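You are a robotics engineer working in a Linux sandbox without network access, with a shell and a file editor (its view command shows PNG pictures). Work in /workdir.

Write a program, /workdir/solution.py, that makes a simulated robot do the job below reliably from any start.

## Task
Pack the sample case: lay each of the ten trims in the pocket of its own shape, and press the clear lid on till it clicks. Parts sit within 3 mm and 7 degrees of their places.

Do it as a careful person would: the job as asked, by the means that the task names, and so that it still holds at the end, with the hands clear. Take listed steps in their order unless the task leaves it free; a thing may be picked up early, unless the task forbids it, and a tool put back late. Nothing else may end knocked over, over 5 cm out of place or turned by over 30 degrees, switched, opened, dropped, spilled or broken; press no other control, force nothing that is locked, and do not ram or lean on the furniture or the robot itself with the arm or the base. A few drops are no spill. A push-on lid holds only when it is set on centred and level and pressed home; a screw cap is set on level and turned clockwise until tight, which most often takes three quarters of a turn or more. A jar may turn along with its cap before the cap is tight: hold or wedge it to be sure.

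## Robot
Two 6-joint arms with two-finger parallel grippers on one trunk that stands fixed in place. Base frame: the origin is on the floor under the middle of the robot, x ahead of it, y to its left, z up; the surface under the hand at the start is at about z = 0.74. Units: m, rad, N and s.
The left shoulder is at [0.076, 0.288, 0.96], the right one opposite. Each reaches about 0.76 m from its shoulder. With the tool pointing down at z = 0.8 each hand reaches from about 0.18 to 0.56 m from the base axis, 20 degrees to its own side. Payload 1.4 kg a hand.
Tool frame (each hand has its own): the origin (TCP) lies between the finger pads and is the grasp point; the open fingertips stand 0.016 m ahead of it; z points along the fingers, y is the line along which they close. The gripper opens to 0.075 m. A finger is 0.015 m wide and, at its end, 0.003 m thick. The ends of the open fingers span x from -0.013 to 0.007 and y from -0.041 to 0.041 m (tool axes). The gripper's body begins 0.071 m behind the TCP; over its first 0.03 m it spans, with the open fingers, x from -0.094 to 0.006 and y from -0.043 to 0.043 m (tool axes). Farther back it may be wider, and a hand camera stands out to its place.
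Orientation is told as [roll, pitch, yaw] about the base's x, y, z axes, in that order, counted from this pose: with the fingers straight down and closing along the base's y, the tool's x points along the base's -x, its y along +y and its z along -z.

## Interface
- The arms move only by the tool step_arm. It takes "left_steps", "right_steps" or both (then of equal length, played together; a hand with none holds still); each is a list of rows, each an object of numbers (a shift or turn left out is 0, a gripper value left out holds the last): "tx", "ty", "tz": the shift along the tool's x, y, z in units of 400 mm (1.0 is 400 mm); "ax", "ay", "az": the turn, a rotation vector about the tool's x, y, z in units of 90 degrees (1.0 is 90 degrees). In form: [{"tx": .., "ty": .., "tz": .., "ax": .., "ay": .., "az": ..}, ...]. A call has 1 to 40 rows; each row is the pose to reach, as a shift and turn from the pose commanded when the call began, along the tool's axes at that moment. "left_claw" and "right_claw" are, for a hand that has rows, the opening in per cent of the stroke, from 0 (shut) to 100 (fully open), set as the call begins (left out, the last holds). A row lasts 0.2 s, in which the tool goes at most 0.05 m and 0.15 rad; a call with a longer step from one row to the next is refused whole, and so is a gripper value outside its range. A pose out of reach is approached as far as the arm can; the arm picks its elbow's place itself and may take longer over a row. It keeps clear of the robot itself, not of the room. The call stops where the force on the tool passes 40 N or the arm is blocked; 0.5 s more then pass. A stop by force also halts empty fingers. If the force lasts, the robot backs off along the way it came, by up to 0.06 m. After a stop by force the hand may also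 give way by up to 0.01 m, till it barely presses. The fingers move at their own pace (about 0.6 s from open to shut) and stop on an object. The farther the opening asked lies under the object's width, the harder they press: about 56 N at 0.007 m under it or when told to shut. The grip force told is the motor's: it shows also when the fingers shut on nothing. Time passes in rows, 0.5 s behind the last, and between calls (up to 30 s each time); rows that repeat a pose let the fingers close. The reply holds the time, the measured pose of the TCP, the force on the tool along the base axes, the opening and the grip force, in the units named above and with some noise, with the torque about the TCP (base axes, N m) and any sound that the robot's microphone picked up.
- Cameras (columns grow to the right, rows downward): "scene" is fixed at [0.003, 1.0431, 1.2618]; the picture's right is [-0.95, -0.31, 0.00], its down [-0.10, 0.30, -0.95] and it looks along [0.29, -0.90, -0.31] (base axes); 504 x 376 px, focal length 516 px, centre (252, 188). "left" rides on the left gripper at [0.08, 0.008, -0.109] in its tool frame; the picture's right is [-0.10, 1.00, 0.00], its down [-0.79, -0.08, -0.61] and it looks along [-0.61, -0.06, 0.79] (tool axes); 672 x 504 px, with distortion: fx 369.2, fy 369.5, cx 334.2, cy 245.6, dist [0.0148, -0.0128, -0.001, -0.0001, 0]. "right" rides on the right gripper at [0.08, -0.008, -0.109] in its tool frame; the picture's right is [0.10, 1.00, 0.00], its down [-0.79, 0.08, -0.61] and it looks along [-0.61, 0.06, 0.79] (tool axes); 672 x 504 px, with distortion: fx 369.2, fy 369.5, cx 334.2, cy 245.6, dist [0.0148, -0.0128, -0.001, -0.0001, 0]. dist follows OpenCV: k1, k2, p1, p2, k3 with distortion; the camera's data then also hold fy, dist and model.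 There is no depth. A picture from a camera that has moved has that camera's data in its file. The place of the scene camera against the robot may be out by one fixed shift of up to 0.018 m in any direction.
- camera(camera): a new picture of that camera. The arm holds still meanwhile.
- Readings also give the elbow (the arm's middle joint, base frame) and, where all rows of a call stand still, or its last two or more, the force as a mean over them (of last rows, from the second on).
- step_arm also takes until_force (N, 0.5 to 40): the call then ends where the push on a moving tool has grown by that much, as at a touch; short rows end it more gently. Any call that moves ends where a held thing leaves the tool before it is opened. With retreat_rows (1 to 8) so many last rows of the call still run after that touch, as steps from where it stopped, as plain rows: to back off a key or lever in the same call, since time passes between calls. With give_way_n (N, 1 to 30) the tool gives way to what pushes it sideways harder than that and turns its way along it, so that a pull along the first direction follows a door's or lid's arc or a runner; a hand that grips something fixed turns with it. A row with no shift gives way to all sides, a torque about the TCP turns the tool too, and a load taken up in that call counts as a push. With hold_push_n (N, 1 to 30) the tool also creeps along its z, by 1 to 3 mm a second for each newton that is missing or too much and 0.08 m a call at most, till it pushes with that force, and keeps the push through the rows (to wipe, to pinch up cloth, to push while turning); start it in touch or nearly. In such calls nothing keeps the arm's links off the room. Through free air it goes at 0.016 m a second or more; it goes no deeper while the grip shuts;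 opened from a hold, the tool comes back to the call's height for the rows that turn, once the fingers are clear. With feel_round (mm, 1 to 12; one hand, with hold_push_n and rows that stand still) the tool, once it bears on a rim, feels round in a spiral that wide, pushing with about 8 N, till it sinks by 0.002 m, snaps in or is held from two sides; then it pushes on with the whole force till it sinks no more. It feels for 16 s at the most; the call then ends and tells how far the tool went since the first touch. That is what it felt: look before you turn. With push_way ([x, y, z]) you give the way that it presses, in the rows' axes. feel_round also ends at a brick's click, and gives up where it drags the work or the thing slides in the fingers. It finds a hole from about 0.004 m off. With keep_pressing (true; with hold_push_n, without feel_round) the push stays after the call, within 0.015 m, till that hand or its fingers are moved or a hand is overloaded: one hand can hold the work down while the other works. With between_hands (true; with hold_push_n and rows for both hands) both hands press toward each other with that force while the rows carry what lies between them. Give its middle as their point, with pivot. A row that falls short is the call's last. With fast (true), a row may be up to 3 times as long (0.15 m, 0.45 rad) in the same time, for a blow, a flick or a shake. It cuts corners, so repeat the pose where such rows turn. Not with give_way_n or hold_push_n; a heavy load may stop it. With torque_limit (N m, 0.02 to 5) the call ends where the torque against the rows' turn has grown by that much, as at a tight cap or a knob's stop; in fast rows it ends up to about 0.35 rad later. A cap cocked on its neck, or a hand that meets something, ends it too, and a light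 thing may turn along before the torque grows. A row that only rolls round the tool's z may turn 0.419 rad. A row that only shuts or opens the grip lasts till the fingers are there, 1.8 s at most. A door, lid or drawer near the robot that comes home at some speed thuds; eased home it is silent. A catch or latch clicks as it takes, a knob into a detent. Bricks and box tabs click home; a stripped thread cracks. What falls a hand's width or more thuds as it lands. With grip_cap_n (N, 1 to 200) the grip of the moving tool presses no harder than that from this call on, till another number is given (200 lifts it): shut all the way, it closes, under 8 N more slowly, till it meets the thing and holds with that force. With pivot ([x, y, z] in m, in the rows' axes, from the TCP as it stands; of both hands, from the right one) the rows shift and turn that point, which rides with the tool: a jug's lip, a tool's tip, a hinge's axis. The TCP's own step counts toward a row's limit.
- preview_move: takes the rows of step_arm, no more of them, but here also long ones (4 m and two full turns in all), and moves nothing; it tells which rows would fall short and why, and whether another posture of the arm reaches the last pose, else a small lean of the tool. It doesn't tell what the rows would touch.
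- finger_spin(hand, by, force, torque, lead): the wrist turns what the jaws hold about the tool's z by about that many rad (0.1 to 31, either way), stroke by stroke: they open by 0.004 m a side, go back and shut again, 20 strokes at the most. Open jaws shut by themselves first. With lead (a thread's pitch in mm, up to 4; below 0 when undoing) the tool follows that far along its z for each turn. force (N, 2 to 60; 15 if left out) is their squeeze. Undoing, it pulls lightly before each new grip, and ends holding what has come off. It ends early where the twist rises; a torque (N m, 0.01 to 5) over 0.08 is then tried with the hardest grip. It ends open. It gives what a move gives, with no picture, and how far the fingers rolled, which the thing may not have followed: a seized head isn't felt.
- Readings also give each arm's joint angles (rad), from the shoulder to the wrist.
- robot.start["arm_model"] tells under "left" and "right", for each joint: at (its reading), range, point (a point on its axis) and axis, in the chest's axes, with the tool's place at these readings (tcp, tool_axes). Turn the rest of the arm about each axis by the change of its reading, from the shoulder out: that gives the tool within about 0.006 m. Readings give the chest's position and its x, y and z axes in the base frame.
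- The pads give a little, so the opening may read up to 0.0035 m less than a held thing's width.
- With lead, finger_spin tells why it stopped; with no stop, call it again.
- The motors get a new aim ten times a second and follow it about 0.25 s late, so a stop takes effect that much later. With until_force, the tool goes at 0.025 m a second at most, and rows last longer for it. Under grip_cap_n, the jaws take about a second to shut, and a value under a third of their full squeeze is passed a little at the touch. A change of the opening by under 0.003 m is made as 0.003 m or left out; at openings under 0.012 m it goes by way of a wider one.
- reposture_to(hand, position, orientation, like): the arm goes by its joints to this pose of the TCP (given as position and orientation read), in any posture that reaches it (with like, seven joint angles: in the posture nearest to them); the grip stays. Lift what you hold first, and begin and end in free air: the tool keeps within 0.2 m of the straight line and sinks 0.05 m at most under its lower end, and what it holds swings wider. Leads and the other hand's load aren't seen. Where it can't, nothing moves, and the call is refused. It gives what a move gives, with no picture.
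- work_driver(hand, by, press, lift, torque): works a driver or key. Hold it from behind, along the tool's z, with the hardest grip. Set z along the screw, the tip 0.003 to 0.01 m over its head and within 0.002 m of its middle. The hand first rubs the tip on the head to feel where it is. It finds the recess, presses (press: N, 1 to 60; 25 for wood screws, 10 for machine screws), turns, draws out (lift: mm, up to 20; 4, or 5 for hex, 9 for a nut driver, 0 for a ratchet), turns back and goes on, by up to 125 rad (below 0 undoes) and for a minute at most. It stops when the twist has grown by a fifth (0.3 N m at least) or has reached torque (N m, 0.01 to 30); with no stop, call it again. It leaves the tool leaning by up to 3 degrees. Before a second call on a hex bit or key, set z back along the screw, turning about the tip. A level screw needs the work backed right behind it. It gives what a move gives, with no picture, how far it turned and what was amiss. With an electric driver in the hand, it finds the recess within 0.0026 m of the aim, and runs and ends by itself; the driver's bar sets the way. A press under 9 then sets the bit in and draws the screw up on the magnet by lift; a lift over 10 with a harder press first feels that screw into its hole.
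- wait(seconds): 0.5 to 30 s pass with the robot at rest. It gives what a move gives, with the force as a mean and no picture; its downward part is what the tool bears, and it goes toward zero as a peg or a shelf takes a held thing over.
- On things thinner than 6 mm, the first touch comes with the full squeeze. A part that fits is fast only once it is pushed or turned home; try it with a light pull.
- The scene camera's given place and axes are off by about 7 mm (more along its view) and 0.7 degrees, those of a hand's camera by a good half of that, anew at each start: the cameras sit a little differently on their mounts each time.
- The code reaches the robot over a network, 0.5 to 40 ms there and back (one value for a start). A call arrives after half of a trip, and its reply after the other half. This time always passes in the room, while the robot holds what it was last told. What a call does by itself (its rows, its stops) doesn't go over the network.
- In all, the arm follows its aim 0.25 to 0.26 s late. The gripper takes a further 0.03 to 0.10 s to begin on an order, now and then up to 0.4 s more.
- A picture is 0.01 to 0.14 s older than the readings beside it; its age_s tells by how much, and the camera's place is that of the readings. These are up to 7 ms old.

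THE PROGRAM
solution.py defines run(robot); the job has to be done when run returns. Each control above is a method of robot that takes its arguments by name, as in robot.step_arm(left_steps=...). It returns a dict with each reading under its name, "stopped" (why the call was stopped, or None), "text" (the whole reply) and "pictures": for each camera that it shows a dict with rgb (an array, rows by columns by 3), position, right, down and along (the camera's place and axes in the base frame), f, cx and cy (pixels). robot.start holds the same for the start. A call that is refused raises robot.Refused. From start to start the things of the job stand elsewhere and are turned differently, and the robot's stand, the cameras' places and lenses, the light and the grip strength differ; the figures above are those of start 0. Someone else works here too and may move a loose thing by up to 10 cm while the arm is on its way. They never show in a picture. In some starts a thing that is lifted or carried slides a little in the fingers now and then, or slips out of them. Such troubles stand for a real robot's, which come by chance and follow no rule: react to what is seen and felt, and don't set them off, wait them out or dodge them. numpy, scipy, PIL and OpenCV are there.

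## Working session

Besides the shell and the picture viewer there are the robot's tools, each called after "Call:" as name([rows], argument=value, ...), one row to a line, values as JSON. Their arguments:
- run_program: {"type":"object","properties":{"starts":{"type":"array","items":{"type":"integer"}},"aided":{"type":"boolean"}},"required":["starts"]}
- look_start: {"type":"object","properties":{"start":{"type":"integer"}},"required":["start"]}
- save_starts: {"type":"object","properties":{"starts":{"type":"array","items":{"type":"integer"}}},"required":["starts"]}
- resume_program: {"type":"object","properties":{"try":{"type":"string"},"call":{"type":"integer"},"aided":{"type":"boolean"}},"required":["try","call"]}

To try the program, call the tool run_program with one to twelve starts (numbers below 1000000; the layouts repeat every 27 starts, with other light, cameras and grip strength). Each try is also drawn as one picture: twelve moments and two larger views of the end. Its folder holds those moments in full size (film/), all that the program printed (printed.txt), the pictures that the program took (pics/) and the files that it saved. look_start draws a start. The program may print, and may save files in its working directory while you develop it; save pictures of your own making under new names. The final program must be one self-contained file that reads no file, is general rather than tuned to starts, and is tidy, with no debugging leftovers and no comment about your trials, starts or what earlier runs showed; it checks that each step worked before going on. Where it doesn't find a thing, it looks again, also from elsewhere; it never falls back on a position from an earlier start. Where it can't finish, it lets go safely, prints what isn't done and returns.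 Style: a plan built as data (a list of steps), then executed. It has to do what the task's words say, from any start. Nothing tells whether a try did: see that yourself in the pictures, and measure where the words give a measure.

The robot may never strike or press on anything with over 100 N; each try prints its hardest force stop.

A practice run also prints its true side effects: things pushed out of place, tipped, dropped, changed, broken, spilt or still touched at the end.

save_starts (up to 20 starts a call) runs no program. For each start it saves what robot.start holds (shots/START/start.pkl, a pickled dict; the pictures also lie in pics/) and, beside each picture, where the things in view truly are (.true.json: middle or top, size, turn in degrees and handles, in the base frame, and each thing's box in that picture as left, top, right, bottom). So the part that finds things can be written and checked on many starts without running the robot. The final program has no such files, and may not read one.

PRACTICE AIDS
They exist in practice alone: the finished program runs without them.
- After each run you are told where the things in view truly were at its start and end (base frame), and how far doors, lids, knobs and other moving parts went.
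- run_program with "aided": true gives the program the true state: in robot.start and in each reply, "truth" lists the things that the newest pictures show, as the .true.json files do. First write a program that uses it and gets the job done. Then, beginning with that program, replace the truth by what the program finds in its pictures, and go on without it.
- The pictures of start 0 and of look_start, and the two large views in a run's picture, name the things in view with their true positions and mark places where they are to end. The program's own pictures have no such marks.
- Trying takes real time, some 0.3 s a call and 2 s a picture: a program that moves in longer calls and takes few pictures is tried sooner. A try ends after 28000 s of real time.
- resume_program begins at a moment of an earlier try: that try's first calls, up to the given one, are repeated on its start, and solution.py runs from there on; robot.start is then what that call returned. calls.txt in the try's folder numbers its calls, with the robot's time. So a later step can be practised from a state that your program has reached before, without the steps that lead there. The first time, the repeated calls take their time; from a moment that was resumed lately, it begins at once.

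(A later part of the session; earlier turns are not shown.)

```bash
cd /workdir; cat src/arm.py src/motion.py
```

```text
# ---------------------------------------------------------------------- arms

# How far friction leaves each joint behind its command, and its link behind its motor.
BAND = np.array([0.0085, 0.024, 0.020, 0.019, 0.014, 0.016])
PLAY = np.array([0.0035, 0.0017, 0.0, 0.001, 0.002, 0.0015])
STIFFNESS = np.array([80.0, 80.0, 80.0, 10.0, 10.0, 10.0])
# An arm's errors: six joint offsets, the sag of three joints per N m, and its base's shift and tilt.
ERROR_MEAN = np.r_[np.zeros(6), 0.0008, 0.0009, 0.0087, np.zeros(4), -0.013]
ERROR_SIGMA = np.r_[0.01, 0.012, 0.012, 0.06, 0.04, 0.06, 0.0004, 0.0006, 0.002, 0.02, 0.01, 0.004, 0.007, 0.007]
ROW_SHIFT, ROW_TURN, MOST_ROWS, CALL_TURN, JOINT_MARGIN = 0.035, 0.12, 40, 2.4, 0.05


class Setback(Exception):
    """Something did not go as planned; the step looks again and goes on from there."""


def loads(side, q):
    """Torque of the arm's own weight about each joint."""
    tool, points, axes = chain(side, q)
    centres = np.array([*(points[1:4] + points[2:5]) / 2, points[4], apply(tool, (-0.04, 0, -0.1))])
    masses = np.triu(np.ones((6, 5)), -1) * (1.2, 1.0, 0.45, 0.4, 0.8)
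    arms = masses @ centres - masses.sum(1, keepdims=True) * points
    return 9.81 * (arms[:, 0] * axes[:, 1] - arms[:, 1] * axes[:, 0])


def jacobian(side, q):
    tool, points, axes = chain(side, q)
    return np.c_[np.cross(axes, tool[:3, 3] - points), axes].T


@dataclass
class Posture:
    """What the motors tell of an arm."""
    side: str
    joints: np.ndarray
    lag: np.ndarray
    tool: np.ndarray


def joint_error(side, q, errors):
    J = jacobian(side, q)
    drift = J.T @ np.linalg.solve(J @ J.T + 1e-4 * np.eye(6), np.r_[errors[9:12], 0, 0, 0])
    return errors[:6] + np.r_[0, errors[6:9], 0, 0] * loads(side, q) + drift


def base_error(side, errors):
    base = shift(BASE_X, BASE_Y * SIDE[side], SHOULDER_Z)
    return base @ twist(np.r_[0, 0, 0, errors[12:], 0]) @ inv(base)


def true_tool(posture, errors):
    side, q = posture.side, posture.joints
    links = q + joint_error(side, q, errors) - PLAY * np.tanh(posture.lag / 0.005)
    return base_error(side, errors) @ forward(side, links) @ inv(forward(side, q)) @ posture.tool


def error_slopes(posture, tool):
    """How the tool's true shift and turn change with each of the arm's errors."""
    side, q = posture.side, posture.joints
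    J = jacobian(side, q)
    lever = tool[:3, 3] - (BASE_X, BASE_Y * SIDE[side], SHOULDER_Z)
    tilts = np.c_[np.cross(np.eye(3)[:2], lever), np.eye(3)[:2]].T
    return np.c_[J, (J * loads(side, q))[:, 1:4], np.eye(6)[:, :3], tilts]


class Arm:
    def __init__(self, robot, side):
        self.robot, self.side = robot, side
        self.reply = robot.start
        self.aim = read_pose(robot.start, side)
        self.aimed_joints = self.joints
        self.mount = inv(self.aim) @ camera_pose(robot.start["pictures"][side])
        self.eye = self.mount
        self.errors = ERROR_MEAN.copy()
        self.white = None
        self.lags = np.array([-BAND, BAND])     # as learned, for a joint going down and going up
        self.synced = self.clicked = False

    @property
    def joints(self):
        q = joints_from_reading(self.side, self.reply[self.side + "_joint angles"])
        miss = self.reply[self.side + "_position"] - forward(self.side, q)[:3, 3]
        J = jacobian(self.side, q)[:3]
        return q + J.T @ np.linalg.solve(J @ J.T + 0.01 * np.eye(3), miss)

    @property
    def width(self):
        return self.reply[self.side + "_width"]

    @property
    def holding(self):
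        return self.width > 0.004 and self.reply[self.side + "_grasp_force"] > 10

    @property
    def posture(self):
        q = self.joints
        return Posture(self.side, q, self.aimed_joints - q, forward(self.side, q))

    @property
    def tool(self):
        return true_tool(self.posture, self.errors)

    def tool_at(self, q):
        return base_error(self.side, self.errors) @ forward(self.side, q + joint_error(self.side, q, self.errors))

    def links(self, tool):
        """The true joint angles for a true pose, or None; a quick test of reach."""
        links = inverse(self.side, inv(base_error(self.side, self.errors)) @ tool, JOINT_MARGIN)
        return links if links is not None and links[2] + FORE_ANGLE > LEAST_BEND else None

    def solve(self, tool, margin=JOINT_MARGIN):
        """The joint readings that put the tool at a true pose, or None."""
        links = inverse(self.side, inv(base_error(self.side, self.errors)) @ tool, margin / 2)
        if links is None:
            return None
        q = links - self.errors[:6]
        for _ in range(40):
            miss = links - q - joint_error(self.side, q, self.errors)
            q = q + miss * min(1.0, 0.3 + 0.5 * abs(q[2] + FORE_ANGLE))
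            if np.abs(miss).max() < 2e-4:
                within = np.all(q > JOINT_LOW + margin) and np.all(q < JOINT_HIGH - margin)
                return q if within and q[2] + FORE_ANGLE > LEAST_BEND else None
        return None

    def play(self, path, opening=None, **options):
        """Commands the joint postures of a path, one a row, with more rows where a step is too long."""
        postures, q = [], self.aimed_joints
        for goal in path:
            reach = np.linalg.norm(jacobian(self.side, (q + goal) / 2).reshape(2, 3, 6) @ (goal - q), axis=1)
            rows = max(1, math.ceil(max(reach[0] / ROW_SHIFT, reach[1] / ROW_TURN, np.abs(goal - q).max() / 0.2)))
            postures += [q + (goal - q) * (i + 1) / rows for i in range(rows)]
            q = goal
        if opening is not None:
            options[self.side + "_claw"] = float(np.clip(100 * opening / FULL_OPEN, 0, 100))
        while postures:
            turns = [np.linalg.norm(untwist(inv(self.aim) @ forward(self.side, q))[3:]) for q in postures[:MOST_ROWS]]
            rows = next((i for i, turn in enumerate(turns) if turn > CALL_TURN), MOST_ROWS)
            self.send(postures[:rows], options)
            postures = postures[rows:]

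    def send(self, postures, options):
        units = np.repeat((0.4, math.pi / 2), 3)
        steps = [untwist(inv(self.aim) @ forward(self.side, q)) / units for q in postures]
        rows = [dict(zip(("tx", "ty", "tz", "ax", "ay", "az"), step.tolist())) for step in steps]
        if "fall short" in self.robot.preview_move(**{self.side + "_steps": rows})["text"]:
            raise Setback("the way is out of reach")
        self.reply = self.robot.step_arm(**{self.side + "_steps": rows}, **options)
        self.clicked |= any(sound in str(self.reply.get("heard")) for sound in ("snap", "click"))
        if self.reply.get("heard"): dbg('HEARD', self.reply["heard"])
        self.aimed_joints, self.aim = postures[-1], forward(self.side, postures[-1])
        if self.reply["stopped"] or "out of reach" in self.reply["text"]:
            self.aimed_joints, self.aim, self.synced = self.joints, read_pose(self.reply, self.side), False
            raise Setback(self.reply["stopped"] or "the arm fell short")

    def sync(self):
        """Rows count from the commanded pose, which is unknown at the start and after a stop; this sets it anew."""
        side, reply, joints = self.side, self.reply, self.joints
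        with contextlib.suppress(self.robot.Refused):
            self.reply = self.robot.reposture_to(hand=side, position=list(reply[side + "_position"]),
                                                 orientation=list(reply[side + "_orientation"]),
                                                 like=list(reply[side + "_joint angles"]))
            self.aimed_joints, self.aim, self.synced = joints, read_pose(reply, side), not self.reply["stopped"]
        dbg('  sync', self.synced, np.round(self.posture.lag * 1e3))

    def look(self):
        picture = self.robot.camera(camera=self.side)["pictures"][self.side]
        view = View(picture)
        view.posture, view.width = self.posture, self.width
        view.posture.tool = camera_pose(picture) @ inv(self.mount)
        return self.place_view(view)

    def place_view(self, view):
        """Gives a picture the camera's pose, colour balance and blind area as they are known by now."""
        view.camera, view.white = true_tool(view.posture, self.errors) @ self.eye, self.white
        view.clear[:] = 1
        hide_hand(view, self.eye, view.width)
        return view

# --------------------------------------------------------------------- motion

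PARK = np.array([0.8, -0.1, 0.0, -0.3, 0.0, 0.0])


def within_range(q):
    return np.clip(q, JOINT_LOW + 0.005, JOINT_HIGH - 0.005)


def raised(arm, q, rise):
    """A posture with the hand higher: straight up where that is in reach, else turned about the shoulder."""
    straight = arm.solve(shift(z=rise) @ arm.tool_at(q)) if rise else q
    if straight is not None:
        return straight
    points = chain(arm.side, q)[1]
    turn = math.atan2(rise, np.hypot(*(points[3] - points[1])[:2]))
    return np.clip(q + turn * np.array([0, -1, 0, 1, 0, 0]), JOINT_LOW + JOINT_MARGIN, JOINT_HIGH - JOINT_MARGIN)


def lift(arm, rise):
    """Lifts the hand straight up, each joint's command leading by what friction will take."""
    q = arm.joints
    step = raised(arm, q, rise) - q
    lead = np.where(step > 0, arm.lags[1], arm.lags[0]) * np.minimum(np.abs(step) / 0.02, 1)
    arm.play([within_range(raised(arm, q, rise * part) + lead) for part in (0.25, 0.5, 1, 1)])


def travel(arm, goal, heights, load=np.zeros((0, 3)), opening=None, rest=2):
    """Goes to a posture by the joints, high enough over the heights, with a load's points in the tool's frame."""
    body = np.r_[hand_surface(max(arm.width, opening or 0)), load]
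    start = arm.joints
    ends = np.array([arm.tool_at(q) for q in (start, goal)])
    steps = 2 + int(np.linalg.norm(np.diff([apply(T, body) for T in ends], axis=0), axis=2).max() / 0.025)
    line = np.linspace(start, goal, steps)
    rises, gap = [], 0.042 if len(load) else 0.03
    for q in line:
        P = apply(arm.tool_at(q), body)
        rises.append(max(0.0, float(np.max(heights(P) + TABLE + gap - P[:, 2]))))
    path = [raised(arm, q, max(rises[max(i - 1, 0):i + 2])) for i, q in enumerate(line)]
    if max(rises[:2]) > 0.012:
        lift(arm, max(rises[:2]))
    arm.play(path + [goal] * (1 + rest), opening)


def pressing(side, q, force):
    """How far the commands must lie beyond a posture for the fingertips to exert a force."""
    tips = forward(side, q)[:3, 2] * TIP_AHEAD
    return jacobian(side, q).T @ np.r_[force, np.cross(tips, force)] / STIFFNESS


class Landing:
    """Brings the tool straight down to a pose. Friction leaves every joint behind its command, so each
    one is first set sliding the same way every time, and the lag that is left is learned and made up for.
    That run-up is not straight, so it ends at a height that clears what is round the goal."""
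    RUN_UP, ROW = 0.028, 0.0028

    def __init__(self, arm, goal, clear):
        self.arm, self.clear = arm, clear
        self.way = np.where(self.joints(goal) >= self.joints(goal, 0.02), 1.0, -1.0)
        self.index = ((self.way > 0).astype(int), np.arange(6))
        self.lag, self.samples = arm.lags[self.index], 0.2

    def joints(self, tool, rise=0.0):
        q = self.arm.solve(shift(z=rise) @ tool, 0.03)
        if q is None:
            raise Setback("a pose is out of reach")
        return q

    def go(self, goal, learn=True):
        descent = [self.joints(goal, rise) + PLAY * self.way for rise in np.linspace(self.clear, 0, 1 + round(self.clear / self.ROW))]
        middle, end = descent[0], descent[-1]
        top = middle - self.way * np.maximum(np.abs(middle - raised(self.arm, middle, 0.016)), self.RUN_UP)
        back = self.lag * (np.abs(end - middle) > 0.01)
        rows = [middle - back] * 2 + [top - self.lag] * 2
        rows += [q + self.lag for q in (*np.linspace(top, middle, 6), *descent[1:], end, end, end)]
        self.arm.play([within_range(q) for q in rows])
        if learn:
            self.samples += 1
            lag = self.way * np.clip(self.way * self.arm.posture.lag, -0.3 * BAND, 1.7 * BAND)
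            self.lag = self.lag + (lag - self.lag) / min(self.samples, 2)
            self.arm.lags[self.index] += 0.3 * (self.lag - self.arm.lags[self.index])
        miss = self.arm.tool[:3, 3] - goal[:3, 3]
        keep('landing', side=self.arm.side, goal=goal, end=end, top=top, way=self.way, lag=self.arm.posture.lag, q=self.arm.joints, miss=miss, learn=learn)
        dbg('  landed', np.round(miss * 1e3, 1), 'dq', np.round((self.arm.joints - end) * 1e3), 'lag', np.round(self.arm.posture.lag * 1e3))
        return miss

    def pull(self, start, way, force):
        """Presses down with the fingertips and draws them along a level way."""
        side, length = self.arm.side, np.linalg.norm(way)
        path = np.array([self.joints(shift(*way * s) @ start) for s in np.linspace(0, 1, 2 + int(length / 0.006))])
        lag = BAND * np.clip((path[-1] - path[0]) / 0.05, -1, 1)
        rows = [path[0] + pressing(side, path[0], -UP * force * s) for s in (0.4, 0.7, 1, 1, 1)]
        rows += [q + lag + pressing(side, q, force * (0.4 * way / length - UP)) for q in (*path, path[-1])]
        rows += [path[-1] + lag + pressing(side, path[-1], -UP * force * s) for s in (0.7, 0.35, 0)]
        self.arm.play(rows)
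        lift(self.arm, 0.08)

    def press(self, most):
        """Pushes straight down, harder by steps, till a click is heard or the force is too much; then eases off."""
        arm, start, depth = self.arm, self.arm.tool, 0.0
        while depth < 0.15 and not arm.clicked and arm.reply[arm.side + "_contact_force"][2] < most:
            depth += 0.012 if arm.reply[arm.side + "_contact_force"][2] < most - 12 else 0.006
            arm.play([self.joints(start, -depth) + self.lag] * 2)
            dbg('  press', depth, arm.reply[arm.side + "_contact_force"], arm.clicked)
        arm.play([self.joints(start, -depth * s) for s in (0.8, 0.6, 0.4, 0.2, 0, 0)])
```

```bash
cd /workdir; cat src/models.py; cat dev/why.py; cat dev/sb.py; cat dev/common.py
```

```text
# -------------------------------------------------------------------- models

TABLE = 0.74
INSERT_TOP, POCKET_DEPTH, PRINT_DEPTH, POCKET_GAP = 0.021, 0.005, 0.0045, 1.7
INSERT, CASE_BASE = slot(0, 0, 249.7, 123.7, 0.5), slot(0, 0, 270, 144, 2)
FULL_OPEN, TIP_AHEAD = 0.075, 0.0155

# Cross-sections of a finger in mm: z, least x, greatest x, thickness.
FINGER = np.array([(15.5, -5, 6, 2.6), (1.4, -17.3, 6.1, 5.2), (-13, -31, 6.3, 7.9), (-62, -75, 6.5, 28.3)])
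# The line that bounds a finger as its camera sees it: x, thickness, z.
FINGER_LINE = np.array([(6.44, 27.61, -60.43), (6.26, 7.89, -13.02), (6.01, 2.59, 15.84), (5.31, 0, 15.33),
                        (-5.09, 0, 15.23), (-17.3, 0, 1.44), (-31.06, 0.94, -13.51), (-55.7, 2.58, -41.33)])


def grid(centre, half, cell):
    """Points of a level grid round a centre, indexed [row, column] = [y, x]."""
    xs, ys = (np.arange(-round(h / cell), round(h / cell) + 1) * cell for h in np.broadcast_to(half, 2))
    return np.stack(np.broadcast_arrays(xs, ys[:, None], 0.0), -1) + centre


def box(low, high):
    return np.array(list(itertools.product(*zip(low, high)))) / 1000


def finger_section(row, width, sign):
    z, x0, x1, thick = row
    return box((x0, 0, z), (x1, thick, z))[::2] * (1, sign, 1) + (0, sign * width / 2, 0)


def finger_edges(width):
    points, way = spaced(FINGER_LINE, 1.0, closed=False)
    edges = np.c_[points / 1000 + (0, width / 2, 0), way]
    return np.r_[edges, edges * (1, -1, 1, -1, 1, -1)]


def hide_hand(view, eye, width):
    """Marks the pixels that the hand covers; `eye` is the camera in the tool's frame."""
    for sign in (-1, 1):
        for a, b in zip(FINGER, FINGER[1:]):
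            corners = np.r_[finger_section(a, width, sign), finger_section(b, width, sign)]
            view.fill_hull(view.clear, apply(inv(eye), corners), 0, 2)
    view.fill_hull(view.clear, apply(inv(eye), box((-94, -95, -100), (8, 95, -61))), 0, 2)


class Stencil:
    """A flat shape as a raster, for asking which points lie in it."""
    PER_MM = 5

    def __init__(self, outlines, holes=()):
        self.half = np.abs(np.vstack(outlines)).max(0) + 10
        self.image = np.zeros(np.ceil(2 * self.half[::-1] * self.PER_MM).astype(int), np.uint8)
        for polygons, value in ((outlines, 1), (holes, 0)):
            for polygon in polygons:
                cv2.fillPoly(self.image, [np.round((polygon + self.half) * self.PER_MM * 16).astype(np.int32)],
                             value, shift=4)
        self.inward = (cv2.distanceTransform(self.image, cv2.DIST_L2, 5)
                       - cv2.distanceTransform(1 - self.image, cv2.DIST_L2, 5)) / self.PER_MM

    def depth(self, P):
        """How far, in mm, points given in m lie inside the shape."""
        uv = np.clip((P[..., :2] * 1000 + self.half) * self.PER_MM, 0, np.array(self.image.shape[::-1]) - 1)
        return sample(self.inward, uv, cv2.INTER_NEAREST)


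def grown(outline, gap):
    points = (outline[:, None] + arc(0, 0, gap, 0, 345, 24)).reshape(-1, 2)
    return cv2.convexHull(points.astype(np.float32))[:, 0].astype(float)


def toward(eye, P, z):
    """Where the lines from the points to the eye cross the height z."""
    return P + (eye - P) * ((z - P[:, 2]) / (eye[2] - P[:, 2]))[:, None]


class CaseModel:
    """The case, with its origin in the middle of the insert's top."""

    def __init__(self):
        rims = [grown(shape.outline, POCKET_GAP) + shape.pocket for shape in TRIM_SHAPES]
        holes = [hole + shape.pocket for shape in TRIM_SHAPES for hole in shape.holes]
        self.blocks = [(CASE_BASE, -INSERT_TOP, -0.010), (INSERT, -0.010, 0.0)]
        self.pockets = Stencil(rims)
        self.bright = Stencil([INSERT], rims)
        self.spots = Stencil(holes)
        self.top = np.vstack([level_edges(INSERT, 0, 2.0, flip=True)] + [level_edges(rim, 0, 1.5) for rim in rims])
        self.prints = np.vstack([level_edges(hole, -PRINT_DEPTH, 1.5, flip=True) for hole in holes])

    def edges(self, seen):
        open_to_view = self.pockets.depth(toward(inv(seen)[:3, 3], self.prints[:, :3], 0)) > 1.2
        return np.r_[self.top, self.prints[open_to_view]]

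    def brightness(self, P):
        return (self.bright.depth(P) > 0) | (self.spots.depth(P) > 0)


CASE = CaseModel()


def box_surface(low, high, step):
    axes = [np.linspace(a, b, 2 + int((b - a) / step)) for a, b in zip(low, high)]
    points = np.array(list(itertools.product(*axes)))
    return points[np.any((points == low) | (points == high), 1)] / 1000


def finger_surface():
    levels = (15.5, 12, 8, 4, 0, -5, -11, -18, -26, -36, -48, -62)
    sections = [[np.interp(-z, -FINGER[:, 0], column) for column in FINGER.T] for z in levels]
    return np.array([(x, y, z) for z, x0, x1, thick in sections for y in (0, thick)
                     for x in np.linspace(x0, x1, 2 + int((x1 - x0) / (4 + 0.1 * (16 - z))))]) / 1000


FINGER_SURFACE = finger_surface()
TIPS = box((-5, -2.6, 15.5), (6, 2.6, 15.5))
HAND_SURFACE = np.vstack([box_surface((-94, -52, -100), (7, 52, -71), 18),       # body
                          box_surface((-80, -35, -200), (-8, 35, -100), 30),     # wrist
                          box_surface((0, -20, -130), (72, 20, -108), 20),       # bracket
                          box_surface((77, -20, -130), (99, 20, -108), 12)])     # camera


def hand_surface(width):
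    finger = FINGER_SURFACE + (0, width / 2, 0)
    return np.r_[finger, finger * (1, -1, 1), HAND_SURFACE]


@dataclass
class Grip:
    middle: np.ndarray      # of the closing line, level with the fingertips, in the part's frame
    turn: float
    width: float
    cost: float
    firm: bool              # whether it keeps the part square in the fingers
    skew: float             # by how much the part will turn as the fingers shut

    @property
    def opening(self):
        return min(FULL_OPEN, self.width + (0.016 if self.firm else 0.022))

    @property
    def release(self):
        return min(FULL_OPEN, self.width + 0.007)


class Part:
    """A trim or the lid, with its origin in its underside. Blocks are (outline, foot, top), the gripped one last."""

    def __init__(self, shape, blocks, depth, tips):
        self.shape, self.name, self.blocks = shape, shape.name, blocks
        self.height = shape.height / 1000
        self.stencil = Stencil([shape.outline], shape.holes)
        points = grid((0, 0, self.height), np.abs(shape.outline).max(0) / 1000, 0.001).reshape(-1, 3)
        self.face = points[self.stencil.depth(points) > 0.9]
        rim = spaced(grown(blocks[0][0], 0.05), 4.0)[0] / 1000
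        self.rim = np.c_[rim, np.zeros(len(rim))]
        self.centre = self.rim.mean(0)
        self.body = np.vstack([self.rim * scale for scale in (1, 0.85, 0.7, 0.5, 0.3, 0.1)])
        self.radius = np.linalg.norm(rim, axis=1).max()
        self.seats = [flat(*np.divide(shape.pocket, 1000), -depth, math.radians(turn)) for turn in shape.turns]
        self.grips = [self.grip(turn, point, tips, 0.15 * rank, True) for rank, (turn, point) in enumerate(shape.grips)]

    def grip(self, degrees, point, tips, cost, firm, skew=0):
        turn = math.radians(degrees + skew)
        line = (spaced(self.shape.outline, 0.5)[0] - point) @ rz(turn)[:2, :2]
        reach = line[np.abs(line[:, 1]) < 6, 0] / 1000
        middle = np.r_[np.divide(point, 1000), tips] + rz(turn)[:, 0] * (reach.max() + reach.min()) / 2
        return Grip(middle, turn, np.ptp(reach), cost, firm, math.radians(skew))


def block_corners(block):
    outline, foot, top = block
    return np.vstack([np.c_[outline / 1000, np.full(len(outline), z)] for z in (foot, top)])


class Trim(Part):
    ROUNDING, CLEAR = 0.001, 0.015

    def __init__(self, shape):
        super().__init__(shape, [(grown(shape.outline, 0.05), 0.0, shape.height / 1000)], POCKET_DEPTH,
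                         max(0.0053, shape.height / 1000 - 0.0065))
        self.walls = np.vstack([level_edges(shape.outline, 0, 1.0)]
                               + [level_edges(hole, 0, 1.0, flip=True) for hole in shape.holes])
        self.grips += [self.grip(turn, point, POCKET_DEPTH + 0.002, 1.0, True)
                       for turn, point in shape.grips[::len(shape.grips) // 4 or 1] if shape.height < 13]
        self.grips += [self.grip(turn, 1000 * self.centre[:2], 0.004, 1.0, False) for turn in range(0, 180, 15)
                       if min(abs(turn - firm) for firm, _ in shape.grips) > 7]

    def edges(self, seen, feet=True):
        """The top edges of the walls, and the feet of those that face the camera and are not hidden."""
        eye, r, foot, way = inv(seen)[:3, 3], self.ROUNDING, self.walls[:, :3], self.walls[:, 3:]
        out = np.cross(way, UP)
        sight = eye - foot - UP * self.height / 2
        angle = np.arctan2((sight * out).sum(1), sight[:, 2])[:, None]
        facing = angle[:, 0] > 0
        rim = foot + out * r * (np.cos(angle) - 1) + UP * (np.where(angle > 0, r, self.height - r) - r * np.sin(angle))
        crest = foot - 0.15 * r * out + UP * (self.height - 0.3 * r)
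        hidden = np.max([self.stencil.depth(toward(eye, foot, self.height * part)) + 1.5 * part
                         for part in (0.25, 0.5, 0.75, 1.0)], 0) >= 0
        return np.r_[np.c_[rim, way][~facing | (~hidden & feet)], np.c_[crest, way][angle[:, 0] > 0.2]]


class Lid(Part):
    """The clear lid, known by the outlines of its top plate and of its dark, rounded handle."""
    PLATE, TOP, ROUNDING, CLEAR = slot(0, 0, 258, 132, 0.5), 0.024, 0.003, 0.026

    def __init__(self, shape):
        super().__init__(shape, [(self.PLATE, 0.0, self.TOP), (shape.outline, self.TOP, shape.height / 1000)],
                         0.009, 0.030)
        self.plate = level_edges(self.PLATE, self.TOP - 0.0005, 3.0)
        self.core = box((-32, -5, 27), (32, 5, 45))
        self.grips += [self.grip(90, (x, 0), 0.038, 1.0 + (skew / 20) ** 2, False, skew)
                       for skew in (0, -15, 15, -30, 30, -42, 42) for x in (-24, 24)]
        self.grips += [self.grip(0, (0, side * y), 0.038, 1.5 + y / 2, False) for y in (2, 6, 9) for side in (-1, 1)]

    def edges(self, seen, feet=True):
        eye = inv(seen)[:3, 3]
        rays = apply(seen, self.core)
        spots = (rays[:, :2] / np.maximum(rays[:, 2:], 0.01)).astype(np.float32)
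        order = cv2.convexHull(spots, clockwise=True, returnPoints=False)[:, 0]
        sights = eye - self.plate[:, :3]
        parts = [self.plate[sights[:, 2] > 0.2 * np.linalg.norm(sights, axis=1)]]
        for a, b in zip(self.core[order], np.roll(self.core[order], -1, 0)):
            points, along = spaced([a, b], 0.0015, closed=False)
            out = np.cross(a - eye, b - a)
            parts.append(np.c_[points + self.ROUNDING * out / np.linalg.norm(out), along])
        return np.vstack(parts)


TRIMS = [Trim(shape) for shape in TRIM_SHAPES]
LID = Lid(HANDLE_SHAPE)
from lay import *
run,name=sys.argv[1:3]
log,notes=pickle.load(open(f'runs/{run}/log.pkl','rb'));k=[n[3] for n in notes if n[0]=='bench'][-1]
part=[p for p in TRIMS+[LID] if p.name.startswith(name)][0]
b=Bench();b.relief=k['relief'];b.case=k['case'];b.packed={p:p.seats[0] for p in TRIMS if p is not part};b.loose={LID:k['loose']['lid'],part:k['loose'][part.name]};b.corners=b.blocks()+[np.array([(.3,-.2,.74),(.3,.3,.74),(.7,.25,.74),(.7,-.15,.74)])]
arms=fake_arms(np.random.default_rng(0))
for a in arms:a.errors=k['arms'][a.side][0];print(a.side,a.errors[9])
place=b.loose[part];pl=Planner(b,arms,part);print(place[:3,3])
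T=truth(log)
for n,t in T.items():
    if 'leaflet' in n: print(n,t['centre'],t['size'])
out=[]
for h in pl.holds+[h for a in arms for t in (0,-.5,.5,1) for h in pl.presses(place,a,-rz(bearing(a,place[:3,3])+t)[:,0])]:
    tool=place@h.tool;w=h.grip.opening if h.grip else 0.
    if h.arm.links(tool) is None: continue
    hand=hand_surface(w);P=apply(tool,hand);P[:, 2] -= 0.045 * np.maximum(-hand[:, 2], 0);D=pl.terrain.heights(P)+TABLE-P[:,2:]
    if D[:,0].max()>.0005:continue
    bad=D[:,1]>.012
    out.append((bad.sum(),h.arm.side,round(np.degrees(h.lean)),h.grip and round(np.degrees(h.grip.turn)),can_land(h.arm,tool,w),clear_of_robot(h.arm.side,P),np.round(P[bad][:2],3).tolist(),P[:,1].max().round(3)))
out.sort(key=lambda o:(not o[4],o[0]))
for o in out[:14]:print(o)
m=pl.next_move(place);print(m and (m.hold.arm.side,m.hold.lean,m.cost,m.hold.grip is None))
# sb.py RUN [pattern] : the lines of each move that ended in a setback
import sys,re
for run in sys.argv[1].split(','):
    L=[l for l in open(f'/workdir/runs/{run}/dbg.txt').read().split('\n') if not re.search('  case |sync|press 0|FAILED',l)]
    for i,l in enumerate(L):
        if 'SETBACK' in l and (len(sys.argv)<3 or re.search(sys.argv[2],l)):
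            j=max(k for k in range(i) if 'MOVE' in L[k]);print('--',run);print('\n'.join(x[:135] for x in L[j:i+1]))
import sys,pickle,json,glob,os
sys.path+=['/workdir/dev','/workdir/src']
from geom import *
from mont import mont
from plot import panel
np.set_printoptions(precision=3,suppress=True,linewidth=200)
def shots(run):
    L=pickle.load(open(f'/workdir/runs/{run}/log.pkl','rb'));out=[]
    for name,kw,r,meta in L:
        if name=='camera' and kw['camera']!='scene':
            h=kw['camera'];out.append((h,r['pictures'][h],r,meta))
    return out
def Kof(p): return np.array([[p['f'],0,p['cx']],[0,p['fy'],p['cy']],[0,0,1]])
def proj(p,Pc):
    x=Pc[...,0]/Pc[...,2];y=Pc[...,1]/Pc[...,2];k1,k2,p1,p2,k3=p['dist'];r=x*x+y*y;g=1+r*(k1+r*(k2+r*k3))
    return np.stack([p['f']*(x*g+2*p1*x*y+p2*(r+2*x*x))+p['cx'],p['fy']*(y*g+p1*(r+2*y*y)+2*p2*x*y)+p['cy']],-1)
def ortho(p,Tco,z,xr,yr,res,img=None):
    X,Y=np.meshgrid(np.arange(xr[0]+res/2,xr[1],res),np.arange(yr[1]-res/2,yr[0],-res))
    Pc=apply(Tco,np.stack([X,Y,X*0+z],-1));ok=(Pc[...,2]>.02)&(np.hypot(Pc[...,0],Pc[...,1])<1.3*Pc[...,2])
    uv=proj(p,Pc).astype(np.float32);uv[~ok]=-99
    return cv2.remap(p['rgb'] if img is None else img,uv[...,0],uv[...,1],cv2.INTER_CUBIC),uv
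def load(*mods):
    g=sys._getframe(1).f_globals
    for m in mods: exec(compile(open(f'/workdir/src/{m}.py').read(),f'/workdir/src/{m}.py','exec'),g)
def readlog(run):
    log,notes=pickle.load(open(f'/workdir/runs/{run}/log.pkl','rb'))
    files=[f for f in sorted(glob.glob(f'/workdir/runs/{run}/pics/*.png'),key=lambda f:int(os.path.basename(f).split('_')[0])) if not os.path.basename(f).startswith('000_')]
    cams=[r for n,kw,r in log if n=='camera']
    for r,f in zip(cams,files[len(files)-len(cams):]):
        for p in r['pictures'].values(): p['rgb']=cv2.imread(f)[...,::-1].copy();p['file']=f
    return log,notes
class Done(BaseException): pass
class Replay:
    replay=True
    class Refused(Exception): pass
    def __init__(s,run,stop=None): s.log,s.notes=readlog(run);s.start=s.log[0][2];s.i=0;s.stop=stop or len(s.log)-1
    def __getattr__(s,name):
        def call(**kw):
            s.i+=1
            if s.i>s.stop: raise Done()
            assert s.log[s.i][0]==name,(s.i,name,s.log[s.i][0])
            return s.log[s.i][2]
        return call
def truth(log,upto=None):
    T={}
    for n,kw,r in log[:upto]:
        for t in r.get('truth',[]):T[t['name']]=t
    return T
def tpose(t,z=None): return flat(t['centre'][0],t['centre'][1],t['foot_top_z'][0] if z is None else z,np.radians(t['yaw']))
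def loadsurv(n,g):
    V,T,A,case,arms=pickle.load(open(f'/workdir/out/surv_{n}.pkl','rb'));out=[]
    for d in V:
        v=g['View'].__new__(g['View']);v.__dict__.update(d);v.rgb=v.rgb.astype(np.float32);v.grey=v.rgb.mean(2);v.posture=g['Posture'](**v.posture);out.append(v)
        v.tint=np.log(cv2.GaussianBlur(v.rgb,(0,0),.7)+4)@g['TINT_AXES']
    P=g['grid']((0,0,0),(.12,.06),.002).reshape(-1,3);P=P[g['CASE'].bright.depth(P)>2]
    for h in SIDE:
        vs=[v for v in out if v.posture.side==h];w=g['median_tint'](vs,apply(case,P))
        for v in vs:v.white=w
    return out,T,A,case,arms
```

```bash
cd /workdir; export PYTHONPATH=$PYTHONPATH:dev; python dev/sb.py 031_start11,031_start42,031_start43 "get down|get over" | head -90; cat dev/lay.py; cat dev/mem.py
```

```text
-- 031_start11
816s c582 p116 MOVE bell cord end left 51 0 firm relay 6.1494
822s c585 p117   refit bell cord end 0.92 0.88 1 [2.3 -2.4 -0.2 -1.9 2 -13.2]
826s c587 p117   landed [1.1 0.7 1.6] dq [2 2 -10 6 -1 1] lag [-8 28 -12 -24 15 14]
826s c588 p118   refit bell cord end 0.67 0.01 1 [-0.2 -0.4 0 -0.4 -0.5 19.8]
830s c590 p118   landed [-1.3 -1 -3.3] dq [-1 7 -6 5 -1 1] lag [-6 22 -7 -28 15 14]
834s c592 p118   landed [3.1 -3.3 7.5] dq [-3 -5 -10 -3 3 -3] lag [-4 30 0 -22 12 17]
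839s c594 p118   landed [-3.8 0.2 -5.3] dq [0 2 6 9 -4 1] lag [-6 25 -12 -33 17 15]
843s c596 p118   landed [1.1 -2.2 2.8] dq [-2 -4 4 -10 4 -1] lag [-3 31 -13 -18 12 16]
843s c596 p118 SETBACK the hand does not get down to the bell cord end
-- 031_start42
530s c385 p83 MOVE strap hook right 51 135 loose relay 6.6686
538s c390 p84   refit strap hook 0.93 0.93 0.91 [0.1 -0.7 0 4.7 -1.6 1.9]
542s c392 p84   landed [0.9 1.3 2.8] dq [1 0 -9 4 -3 -4] lag [6 27 -10 -23 -9 -11]
542s c393 p85   refit strap hook 0.8 0.48 1 [1.7 1.8 0.7 3 0 -8.3]
547s c395 p85   landed [1.3 0.1 2.9] dq [-1 -6 7 -9 0 0] lag [7 33 -18 -13 -9 -12]
551s c397 p85   landed [-0.5 -0.1 -1.4] dq [0 3 -2 3 -3 0] lag [6 28 -13 -21 -6 -12]
555s c399 p85   landed [2.1 1.4 4.4] dq [1 -3 -6 -3 -3 -3] lag [5 32 -8 -16 -4 -9]
560s c401 p85   landed [0.9 0.8 3.2] dq [0 -6 3 -4 0 0] lag [6 36 -14 -13 -6 -11]
560s c401 p85 SETBACK the hand does not get down to the strap hook
-- 031_start43
537s c395 p81 MOVE strap slider right 41 135 loose relay 5.1921
555s c405 p82   refit strap slider 0.97 0.97 1 [0.6 -0.2 -0.5 -0.6 0.6 -2.6]
559s c407 p82   landed [-0.2 0.5 1.7] dq [1 -7 8 -6 -5 0] lag [5 31 11 -10 -8 -10]
559s c408 p83   refit strap slider 0.88 0.01 1 [-0.1 -0.3 -0.4 2.2 -5.6 5]
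564s c410 p83   landed [-3.2 -1.4 -2.7] dq [0 -2 9 5 -2 -5] lag [5 31 4 -16 -7 -5]
568s c412 p83   landed [-0.8 0.1 -2.1] dq [-1 5 -3 3 6 1] lag [6 26 11 -17 -14 -9]
573s c414 p83   landed [1.5 1 3.1] dq [0 -4 -1 -3 -2 -1] lag [5 32 11 -12 -9 -7]
577s c416 p83   landed [-3 0.8 -3] dq [3 1 6 2 -3 -1] lag [3 29 5 -15 -6 -6]
577s c416 p83 SETBACK the hand does not get down to the strap slider
-- 031_start43
640s c471 p94 MOVE ladder lock right 51 45 loose relay 7.6037
645s c474 p95   refit ladder lock 0.97 0.97 1 [1 -0.8 -0.2 -0.8 -2.3 -3.2]
650s c476 p95   landed [2.6 2.1 7.8] dq [1 -2 -19 7 -6 -1] lag [4 31 -1 -20 -7 -9]
654s c478 p95   landed [-1.7 0.5 -3.8] dq [1 4 3 0 -1 -1] lag [4 26 -7 -19 -7 -8]
654s c479 p96   refit ladder lock 0.85 0.05 1 [-0.7 0.1 -0.5 -4.4 2.5 32.7]
658s c481 p96   landed [2.2 2.4 5.8] dq [0 -3 -8 -3 1 -1] lag [4 32 2 -16 -8 -8]
663s c483 p96   landed [-2.1 0.1 -3.3] dq [0 7 -10 14 1 4] lag [4 23 8 -31 -9 -12]
667s c485 p96   landed [3 3.5 6.5] dq [1 -1 -13 -6 -1 -1] lag [3 27 15 -18 -7 -9]
671s c487 p96   landed [-0.9 -0.4 -3.1] dq [-1 1 9 -7 1 -3] lag [4 26 -5 -14 -8 -7]
671s c487 p96 SETBACK the hand does not get down to the ladder lock
-- 031_start43
673s c489 p96 MOVE ladder lock right 51 45 loose relay 8.6157
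676s c492 p97   refit ladder lock 0.97 0.97 1 [-0.1 -0.4 0.5 1.5 -1.3 -27.8]
680s c494 p97   landed [4.3 2 8.7] dq [-1 -3 -15 -5 2 1] lag [5 30 13 -14 -11 -10]
685s c496 p97   landed [-3.7 -0.6 -6.6] dq [0 9 -4 15 0 -2] lag [5 21 9 -30 -11 -8]
689s c498 p97   landed [3.8 1.5 8.5] dq [-1 -9 -1 -12 0 0] lag [6 35 6 -10 -11 -9]
689s c498 p97 SETBACK the hand does not get over the ladder lock
-- 031_start43
723s c519 p100 MOVE ladder lock right 51 60 loose relay 6.4607
728s c522 p101   refit ladder lock 0.98 0.98 1 [1.4 1.5 -0.1 0.9 -2.8 -5.2]
733s c524 p101   landed [-1.7 -0.6 -4.7] dq [-1 9 -7 10 4 5] lag [6 20 -2 -30 -14 -13]
737s c526 p101   landed [0.6 2.8 3.3] dq [3 -5 2 -7 -7 -4] lag [2 26 -5 -21 -7 -8]
737s c527 p102   refit ladder lock 0.84 0.13 1 [0.1 -1.1 0.3 -3.9 1.1 8.4]
741s c529 p102   landed [0.8 -0.2 1.2] dq [-1 -2 2 -3 -4 0] lag [5 26 -5 -22 -6 -10]
746s c531 p102   landed [-1.5 0.3 -2.4] dq [0 5 -6 9 3 2] lag [5 20 1 -33 -11 -12]
750s c533 p102   landed [1 2.3 5] dq [1 -12 12 -15 1 3] lag [3 34 -14 -13 -11 -14]
754s c535 p102   landed [3 2.3 5.6] dq [1 -4 -5 -9 -4 -4] lag [3 32 -3 -11 -7 -8]
754s c535 p102 SETBACK the hand does not get down to the ladder lock
from common import *
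load('geom','shapes','view','models','find','arm','calib','bench','plan')
L=pickle.load(open('/workdir/out/layouts.pkl','rb'))
def fake_arms(rng):
    arms=[]
    for s in SIDE:
        a=Arm.__new__(Arm);a.side=s;e=ERROR_MEAN.copy();e[3:6]=rng.normal(0,1,3)*(.04,.02,.04);e[9]=.255*e[3];a.errors=e;arms.append(a)
    return arms
def bench_of(n):
    T=L[n];b=Bench();b.relief[:]=0;b.relief[b.POINTS[...,0]<.15]=.06
    b.case=tpose(T['sample case'],.761)
    for p in TRIMS+[LID]: b.loose[p]=tpose(T['sample case lid' if p is LID else p.name])
    names={p.name for p in TRIMS}|{'sample case','sample case lid'}
    for k,t in T.items():
        if k not in names:
            c=apply(tpose(t),box(np.array(t['size'])*-500,np.array(t['size'])*500))
            cv2.fillConvexPoly(b.relief,cv2.convexHull(np.round(b.cells(c)).astype(np.int32)),t['foot_top_z'][1]-.74+.005)
    b.corners=b.blocks()
    return b
def rad(P): return min(np.hypot(P[0,3]-.06,P[1,3]-y) for y in (.3,-.3))
if __name__=='__main__':
  for n in [int(a) for a in sys.argv[1:]]:
    b=bench_of(n);arms=fake_arms(np.random.default_rng(n));t0=time.time();out=''
    todo=sorted(TRIMS,key=lambda p:rad(b.loose[p]))+[LID];fails=[]
    for p in todo:
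        s=''
        for k in range(3):
            m=Planner(b,arms,p).next_move(b.loose[p])
            if not m: s+='X';b2=copy.copy(b);b2.loose={p:b.loose[p]};fails.append((p.name,float(round(rad(b.loose[p]),3)),bool(Planner(b,arms,p).takes(b.loose[p])),bool(Planner(b2,arms,p).takes(b.loose[p]))));break
            s+='%s%d'%(m.hold.arm.side[0],round(np.degrees(m.hold.lean)))
            if m.seat is not None: del b.loose[p];b.packed[p]=m.seat;break
            b.loose[p]=m.place
        out+=s+' '
    print(n,out,fails,'%.0fs'%(time.time()-t0),flush=True)
from common import *
import resource,time
exec(compile(open('/workdir/solution.py').read().split('# ---- development only')[0],'sol','exec'))
def dbg(*a):pass
def keep(*a,**k):pass
for run in sys.argv[1:]:
    r=Replay(run,100);r.log=r.log[:110];t0=time.process_time()
    j=Job(r)
    try:j.survey()
    except Done:pass
    T=truth(r.log,92);s=''
    for p in TRIMS+[LID]:
        t=T['sample case lid' if p is LID else p.name];s+=' %.1f'%(1e3*np.linalg.norm(j.bench.loose[p][:2,3]-t['centre'][:2])) if p in j.bench.loose else ' X'
    print(run,round(time.process_time()-t0),'s',resource.getrusage(0).ru_maxrss//1024,'MB',s,flush=True)
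```

```bash
cd /workdir; export PYTHONPATH=$PYTHONPATH:dev; python dev/sb.py 031_start31 | head -120; cat src/shapes.py | head -90
```

```text
-- 031_start31
312s c218 p54 MOVE triangle ring right 0 90 firm direct 0.3138
316s c221 p55   refit triangle ring 0.99 0.99 1 [-0.1 -0.2 -0.2 -0.5 2.7 0.9]
321s c223 p55   landed [-1.8 0.9 -2.7] dq [1 6 1 0 5 2] lag [7 18 12 -14 7 -16]
321s c224 p56   refit triangle ring 0.99 0.99 1 [0 -0.4 0.3 -0.5 4.4 2.9]
325s c226 p56   landed [1.2 -0.7 1.3] dq [-2 -4 1 -2 -2 1] lag [9 23 11 -12 10 -16]
329s c228 p56   landed [0.3 0.3 -0.2] dq [2 -1 3 -4 -4 -3] lag [7 23 9 -8 14 -13]
330s c230 p56   gripped 0 0.0311 41.4
332s c232 p56 SETBACK the triangle ring was not gripped
-- 031_start31
689s c499 p104 MOVE wedge cord lock left 41 90 firm relay 4.8312
695s c502 p105   refit wedge cord lock 0.76 0.76 1 [2.2 0.1 -1.1 -0.2 0 -4.7]
700s c504 p105   landed [0.3 0.4 0.3] dq [1 -3 5 -5 -1 -6] lag [-8 33 9 -10 11 15]
700s c505 p106   refit wedge cord lock 0.6 0.16 1 [0.5 0.2 -0.9 -0.6 -0.2 6.1]
700s c505 p106 SETBACK the wedge cord lock is not where it was
-- 031_start31
704s c510 p107 MOVE wedge cord lock left 41 105 loose relay 5.7401
709s c513 p108   refit wedge cord lock 0.74 0.74 1 [-0.6 1.2 -0.6 -0.4 -2 -5.3]
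713s c515 p108   landed [0.2 -0.3 -2.5] dq [1 4 2 -7 -3 0] lag [-8 27 11 -6 13 10]
713s c516 p109   refit wedge cord lock 0.47 0.05 1 [2.3 0.7 -0.8 -1 -3.3 -3.4]
713s c516 p109 SETBACK the wedge cord lock is not where it was
-- 031_start31
718s c521 p110 MOVE wedge cord lock left 41 105 loose relay 5.7549
723s c524 p111   refit wedge cord lock 0.74 0.74 1 [-0.5 0.3 -0.7 -0.4 -0.1 -5.3]
728s c526 p111   landed [-3 0.4 -10.4] dq [-1 9 17 -12 -2 0] lag [-7 21 -4 1 13 10]
732s c528 p111   landed [2.5 -0.5 10.4] dq [2 -17 -1 3 -5 -5] lag [-9 39 -1 -4 18 15]
736s c530 p111   landed [0.7 -0.8 3.6] dq [0 -1 -11 8 2 5] lag [-8 32 10 -11 13 8]
736s c531 p112   refit wedge cord lock 0.52 0.13 1 [0.2 -0.5 -0.9 2.1 -2.3 0.2]
736s c531 p112 SETBACK the wedge cord lock is not where it was
-- 031_start31
742s c536 p113 MOVE wedge cord lock left 41 105 loose relay 5.758
746s c539 p114   refit wedge cord lock 0.7 0.7 1 [-0.4 0.6 -0.5 0.2 -1.8 -4]
751s c541 p114   landed [0 0.2 3.2] dq [1 -7 2 5 0 4] lag [-9 37 3 -11 13 7]
751s c542 p115   refit wedge cord lock 0.56 0.15 1 [0.3 0.1 -0.9 2.4 -0.3 -0.7]
751s c542 p115 SETBACK the wedge cord lock is not where it was

# ------------------------------------------------------- the things' shapes
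# Outlines are in millimetres and run anticlockwise.


def rounded(corners, radius):
    corners = np.array(corners, float)
    points = []
    for i, (b, r) in enumerate(zip(corners, np.broadcast_to(radius, len(corners)))):
        u, v = corners[i - 1] - b, corners[(i + 1) % len(corners)] - b
        u, v = u / np.linalg.norm(u), v / np.linalg.norm(v)
        half = math.acos(u @ v) / 2
        centre = b + (u + v) / np.linalg.norm(u + v) * r / math.sin(half)
        spoke = b + u * r / math.tan(half) - centre
        sweep = math.pi - 2 * half
        points += [centre + rz(a)[:2, :2] @ spoke for a in np.linspace(0, sweep, 2 + int(sweep / 0.45))]
    return np.array(points)


def mirrored(right_half, radius):
    return rounded(list(right_half) + [(-x, y) for x, y in right_half[::-1] if x], radius)


def slot(x, y, w, h, radius=0.8):
    return mirrored([(w / 2, -h / 2), (w / 2, h / 2)], radius) + (x, y)


def arc(x, y, r, start, end, n):
    a = np.radians(np.linspace(start, end, n))
    return np.c_[x + r * np.cos(a), y + r * np.sin(a)]


def ellipse(x, y, w, h):
    return arc(0, 0, 0.5, 0, 350, 36) * (w, h) + (x, y)


def arch(r, foot, corner):
    return np.r_[arc(0, -3, r, 0, 180, 19), arc(corner - r, foot + corner, corner, 180, 270, 5),
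                 arc(r - corner, foot + corner, corner, 270, 360, 5)]


def hook_outline():
    return np.r_[arc(0, 13, 10, -66.4, 246.4, 31), [(-4, -12)], arc(-14, -14, 2, 90, 180, 5),
                 arc(-14, -22, 2, 180, 270, 5), arc(14, -22, 2, 270, 360, 5), arc(14, -14, 2, 0, 90, 5), [(4, -12)]]


@dataclass
class Shape:
    name: str
    pocket: tuple       # its place on the insert
    height: float
    tint: tuple         # against the insert's: log brightness, red over green, blue over green
    outline: np.ndarray
    holes: list
    grips: tuple        # direction of the closing line in degrees, and a point on it
    turns: tuple = (0,)     # the turns in degrees that leave it the same
    alike: tuple = ()       # and those that leave it nearly the same


TRIM_SHAPES = [
    Shape("strap buckle", (-100, 31), 12, (-1.1, 0.0, 0.07), mirrored([(15, -24), (17, -8), (17, 6), (12, 24)], 2),
          [slot(0, -18.5, 23, 4), slot(0, 18.5, 18, 4), slot(11.25, -0.5, 4.5, 13, 1.5), slot(-11.25, -0.5, 4.5, 13, 1.5)],
          ((0, (0, -1)), (90, (0, 0)))),
    Shape("round ring", (-50, 31), 10, (-0.47, -0.86, 0.04), ellipse(0, 0, 34, 34), [ellipse(0, 0, 22, 22)],
          tuple((turn, (0, 0)) for turn in range(0, 180, 15)), tuple(range(0, 360, 15))),
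    Shape("wedge cord lock", (0, 31), 13, (-0.52, -0.43, 0.67), mirrored([(13.5, -18), (7, 18)], 3),
          [ellipse(0, -6, 10, 10), slot(0, 9, 5, 8)], ((90, (0, 0)), (0, (0, -3)))),
    Shape("strap slider", (50, 31), 10, (0.19, -0.04, 0.06), slot(0, 0, 33, 24, 3),
          [slot(0, 5, 25, 6), slot(0, -5, 25, 6)], ((90, (0, 0)), (0, (0, 0))), (0, 180)),
    Shape("triangle ring", (100, 31), 10, (-0.26, 0.14, -0.98), mirrored([(20, -14), (0, 22)], 4.5),
          [mirrored([(11.55, -9), (0, 11.8)], 1.5)], ((90, (0, 1.6)), (29, (-3.1, -3.6)), (151, (3.1, -3.6))),
          alike=(119, 241)),
    Shape("oval cord lock", (-100, -31), 13, (-0.67, 1.06, -0.03), ellipse(0, 0, 32, 19),
          [ellipse(6.5, 0, 6.5, 6.5), ellipse(-6.5, 0, 6.5, 6.5)], ((90, (0, 0)), (0, (0, 0))), (0, 180)),
    Shape("strap hook", (-50, -31), 10, (-0.36, 0.39, 0.73), hook_outline(), [slot(0, -18, 25, 5), ellipse(0, 13, 11, 11)],
          ((90, (0, -0.5)), (0, (0, -1)))),
    Shape("half-round ring", (0, -31), 10, (-0.47, 0.56, -0.76), arch(17, -14, 2), [arch(12, -9, 1.5)],
          ((90, (0, 0)), (0, (0, -6)))),
    Shape("ladder lock", (50, -31), 10, (-0.15, -0.04, 0.12), mirrored([(16.5, -19), (16.5, 12), (8, 21)], 2),
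          [slot(0, y, 25, 5) for y in (-12.5, -3.5, 5.5)], ((0, (0, 0)), (90, (0, 1)))),
    Shape("bell cord end", (100, -31), 14, (-0.61, -0.84, -0.46), mirrored([(10, -12), (9, 2), (4.5, 12)], 2),
          [ellipse(0, 5, 5, 5)], ((0, (0, -4)), (90, (0, 0)))),
]
HANDLE_SHAPE = Shape("lid", (0, 0), 48, (-0.97, -0.05, 0.17), slot(0, 0, 70, 16, 3), [], ((90, (0, 0)),), (0, 180))
```

```bash
cd /workdir; export PYTHONPATH=$PYTHONPATH:dev; cat dev/pics.py; python dev/pics.py 031_start31 55,56,57,105,106,109 3 0.8; grep -n -A14 "c232 p56 SETBACK" runs/031_start31/dbg.txt | cut -c1-150
```

```text
# usage: pics.py run idx,idx.. [cols scale [x0 y0 x1 y1]]   (idx = picture count as printed by dbg)
from common import *
run=sys.argv[1]
files=[f for f in sorted(glob.glob(f'/workdir/runs/{run}/pics/*.png'),key=lambda f:int(os.path.basename(f).split('_')[0])) if not os.path.basename(f).startswith('000_')]
ims=[]
for i in sys.argv[2].split(','):
    im=cv2.imread(files[int(i)-1])
    if len(sys.argv)>5: x0,y0,x1,y1=map(int,sys.argv[5:9]);im=im[y0:y1,x0:x1].copy()
    cv2.putText(im,i,(2,12),0,.45,(255,255,255));ims.append(im)
mont(ims,'/workdir/out/m.png',int(sys.argv[3]) if len(sys.argv)>3 else 3,float(sys.argv[4]) if len(sys.argv)>4 else .75)
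105:332s c232 p56 SETBACK the triangle ring was not gripped
106-332s c232 p56 FAILED lay the triangle ring in its pocket the triangle ring was not gripped
107-339s c237 p57 found triangle ring 0.8418 [0.3684 -0.1567 0.7398] 89 0.0017
108-339s c237 p57 MOVE triangle ring right 0 90 firm direct 0.2391
109-344s c240 p58   refit triangle ring 0.99 0.99 1 [0.3 -1.3 0.1 -0.1 -2.6 -1.9]
110-348s c242 p58   landed [-0.4 0.5 -0.5] dq [-1 2 -2 3 5 -2] lag [9 20 14 -15 6 -13]
111-348s c243 p59   refit triangle ring 0.99 0.98 1 [0.1 -0.3 0.5 -1.4 -3.5 -1.7]
112-352s c245 p59   landed [-0.6 0.1 -0.4] dq [2 2 -1 2 -3 -2] lag [7 19 14 -17 10 -12]
113-353s c247 p59   gripped 0.03 0.0311 54.1
114-362s c254 p60   held 0.97 0.97 0.8 [0.6 0.1 0.2 3 -1.7 4.1]
115-362s c254 p60   case 0.98 577 [0.5 2 0.6 1.4 0.5 -0.9]
116-367s c256 p60   landed [0 1 0.9] dq [2 -4 4 -5 -3 -1] lag [6 25 9 -9 12 -12]
117-367s c257 p61   held 0.99 0.97 0.8 [0.3 0.1 0.5 2.3 5.2 4.8]
118-367s c257 p61   case 0.91 519 [0.3 -0.6 0.4 1.2 -0.5 2.3]
119-371s c259 p61   landed [-0.2 0.5 1.5] dq [-1 1 -9 12 4 3] lag [7 23 19 -22 7 -16]
```

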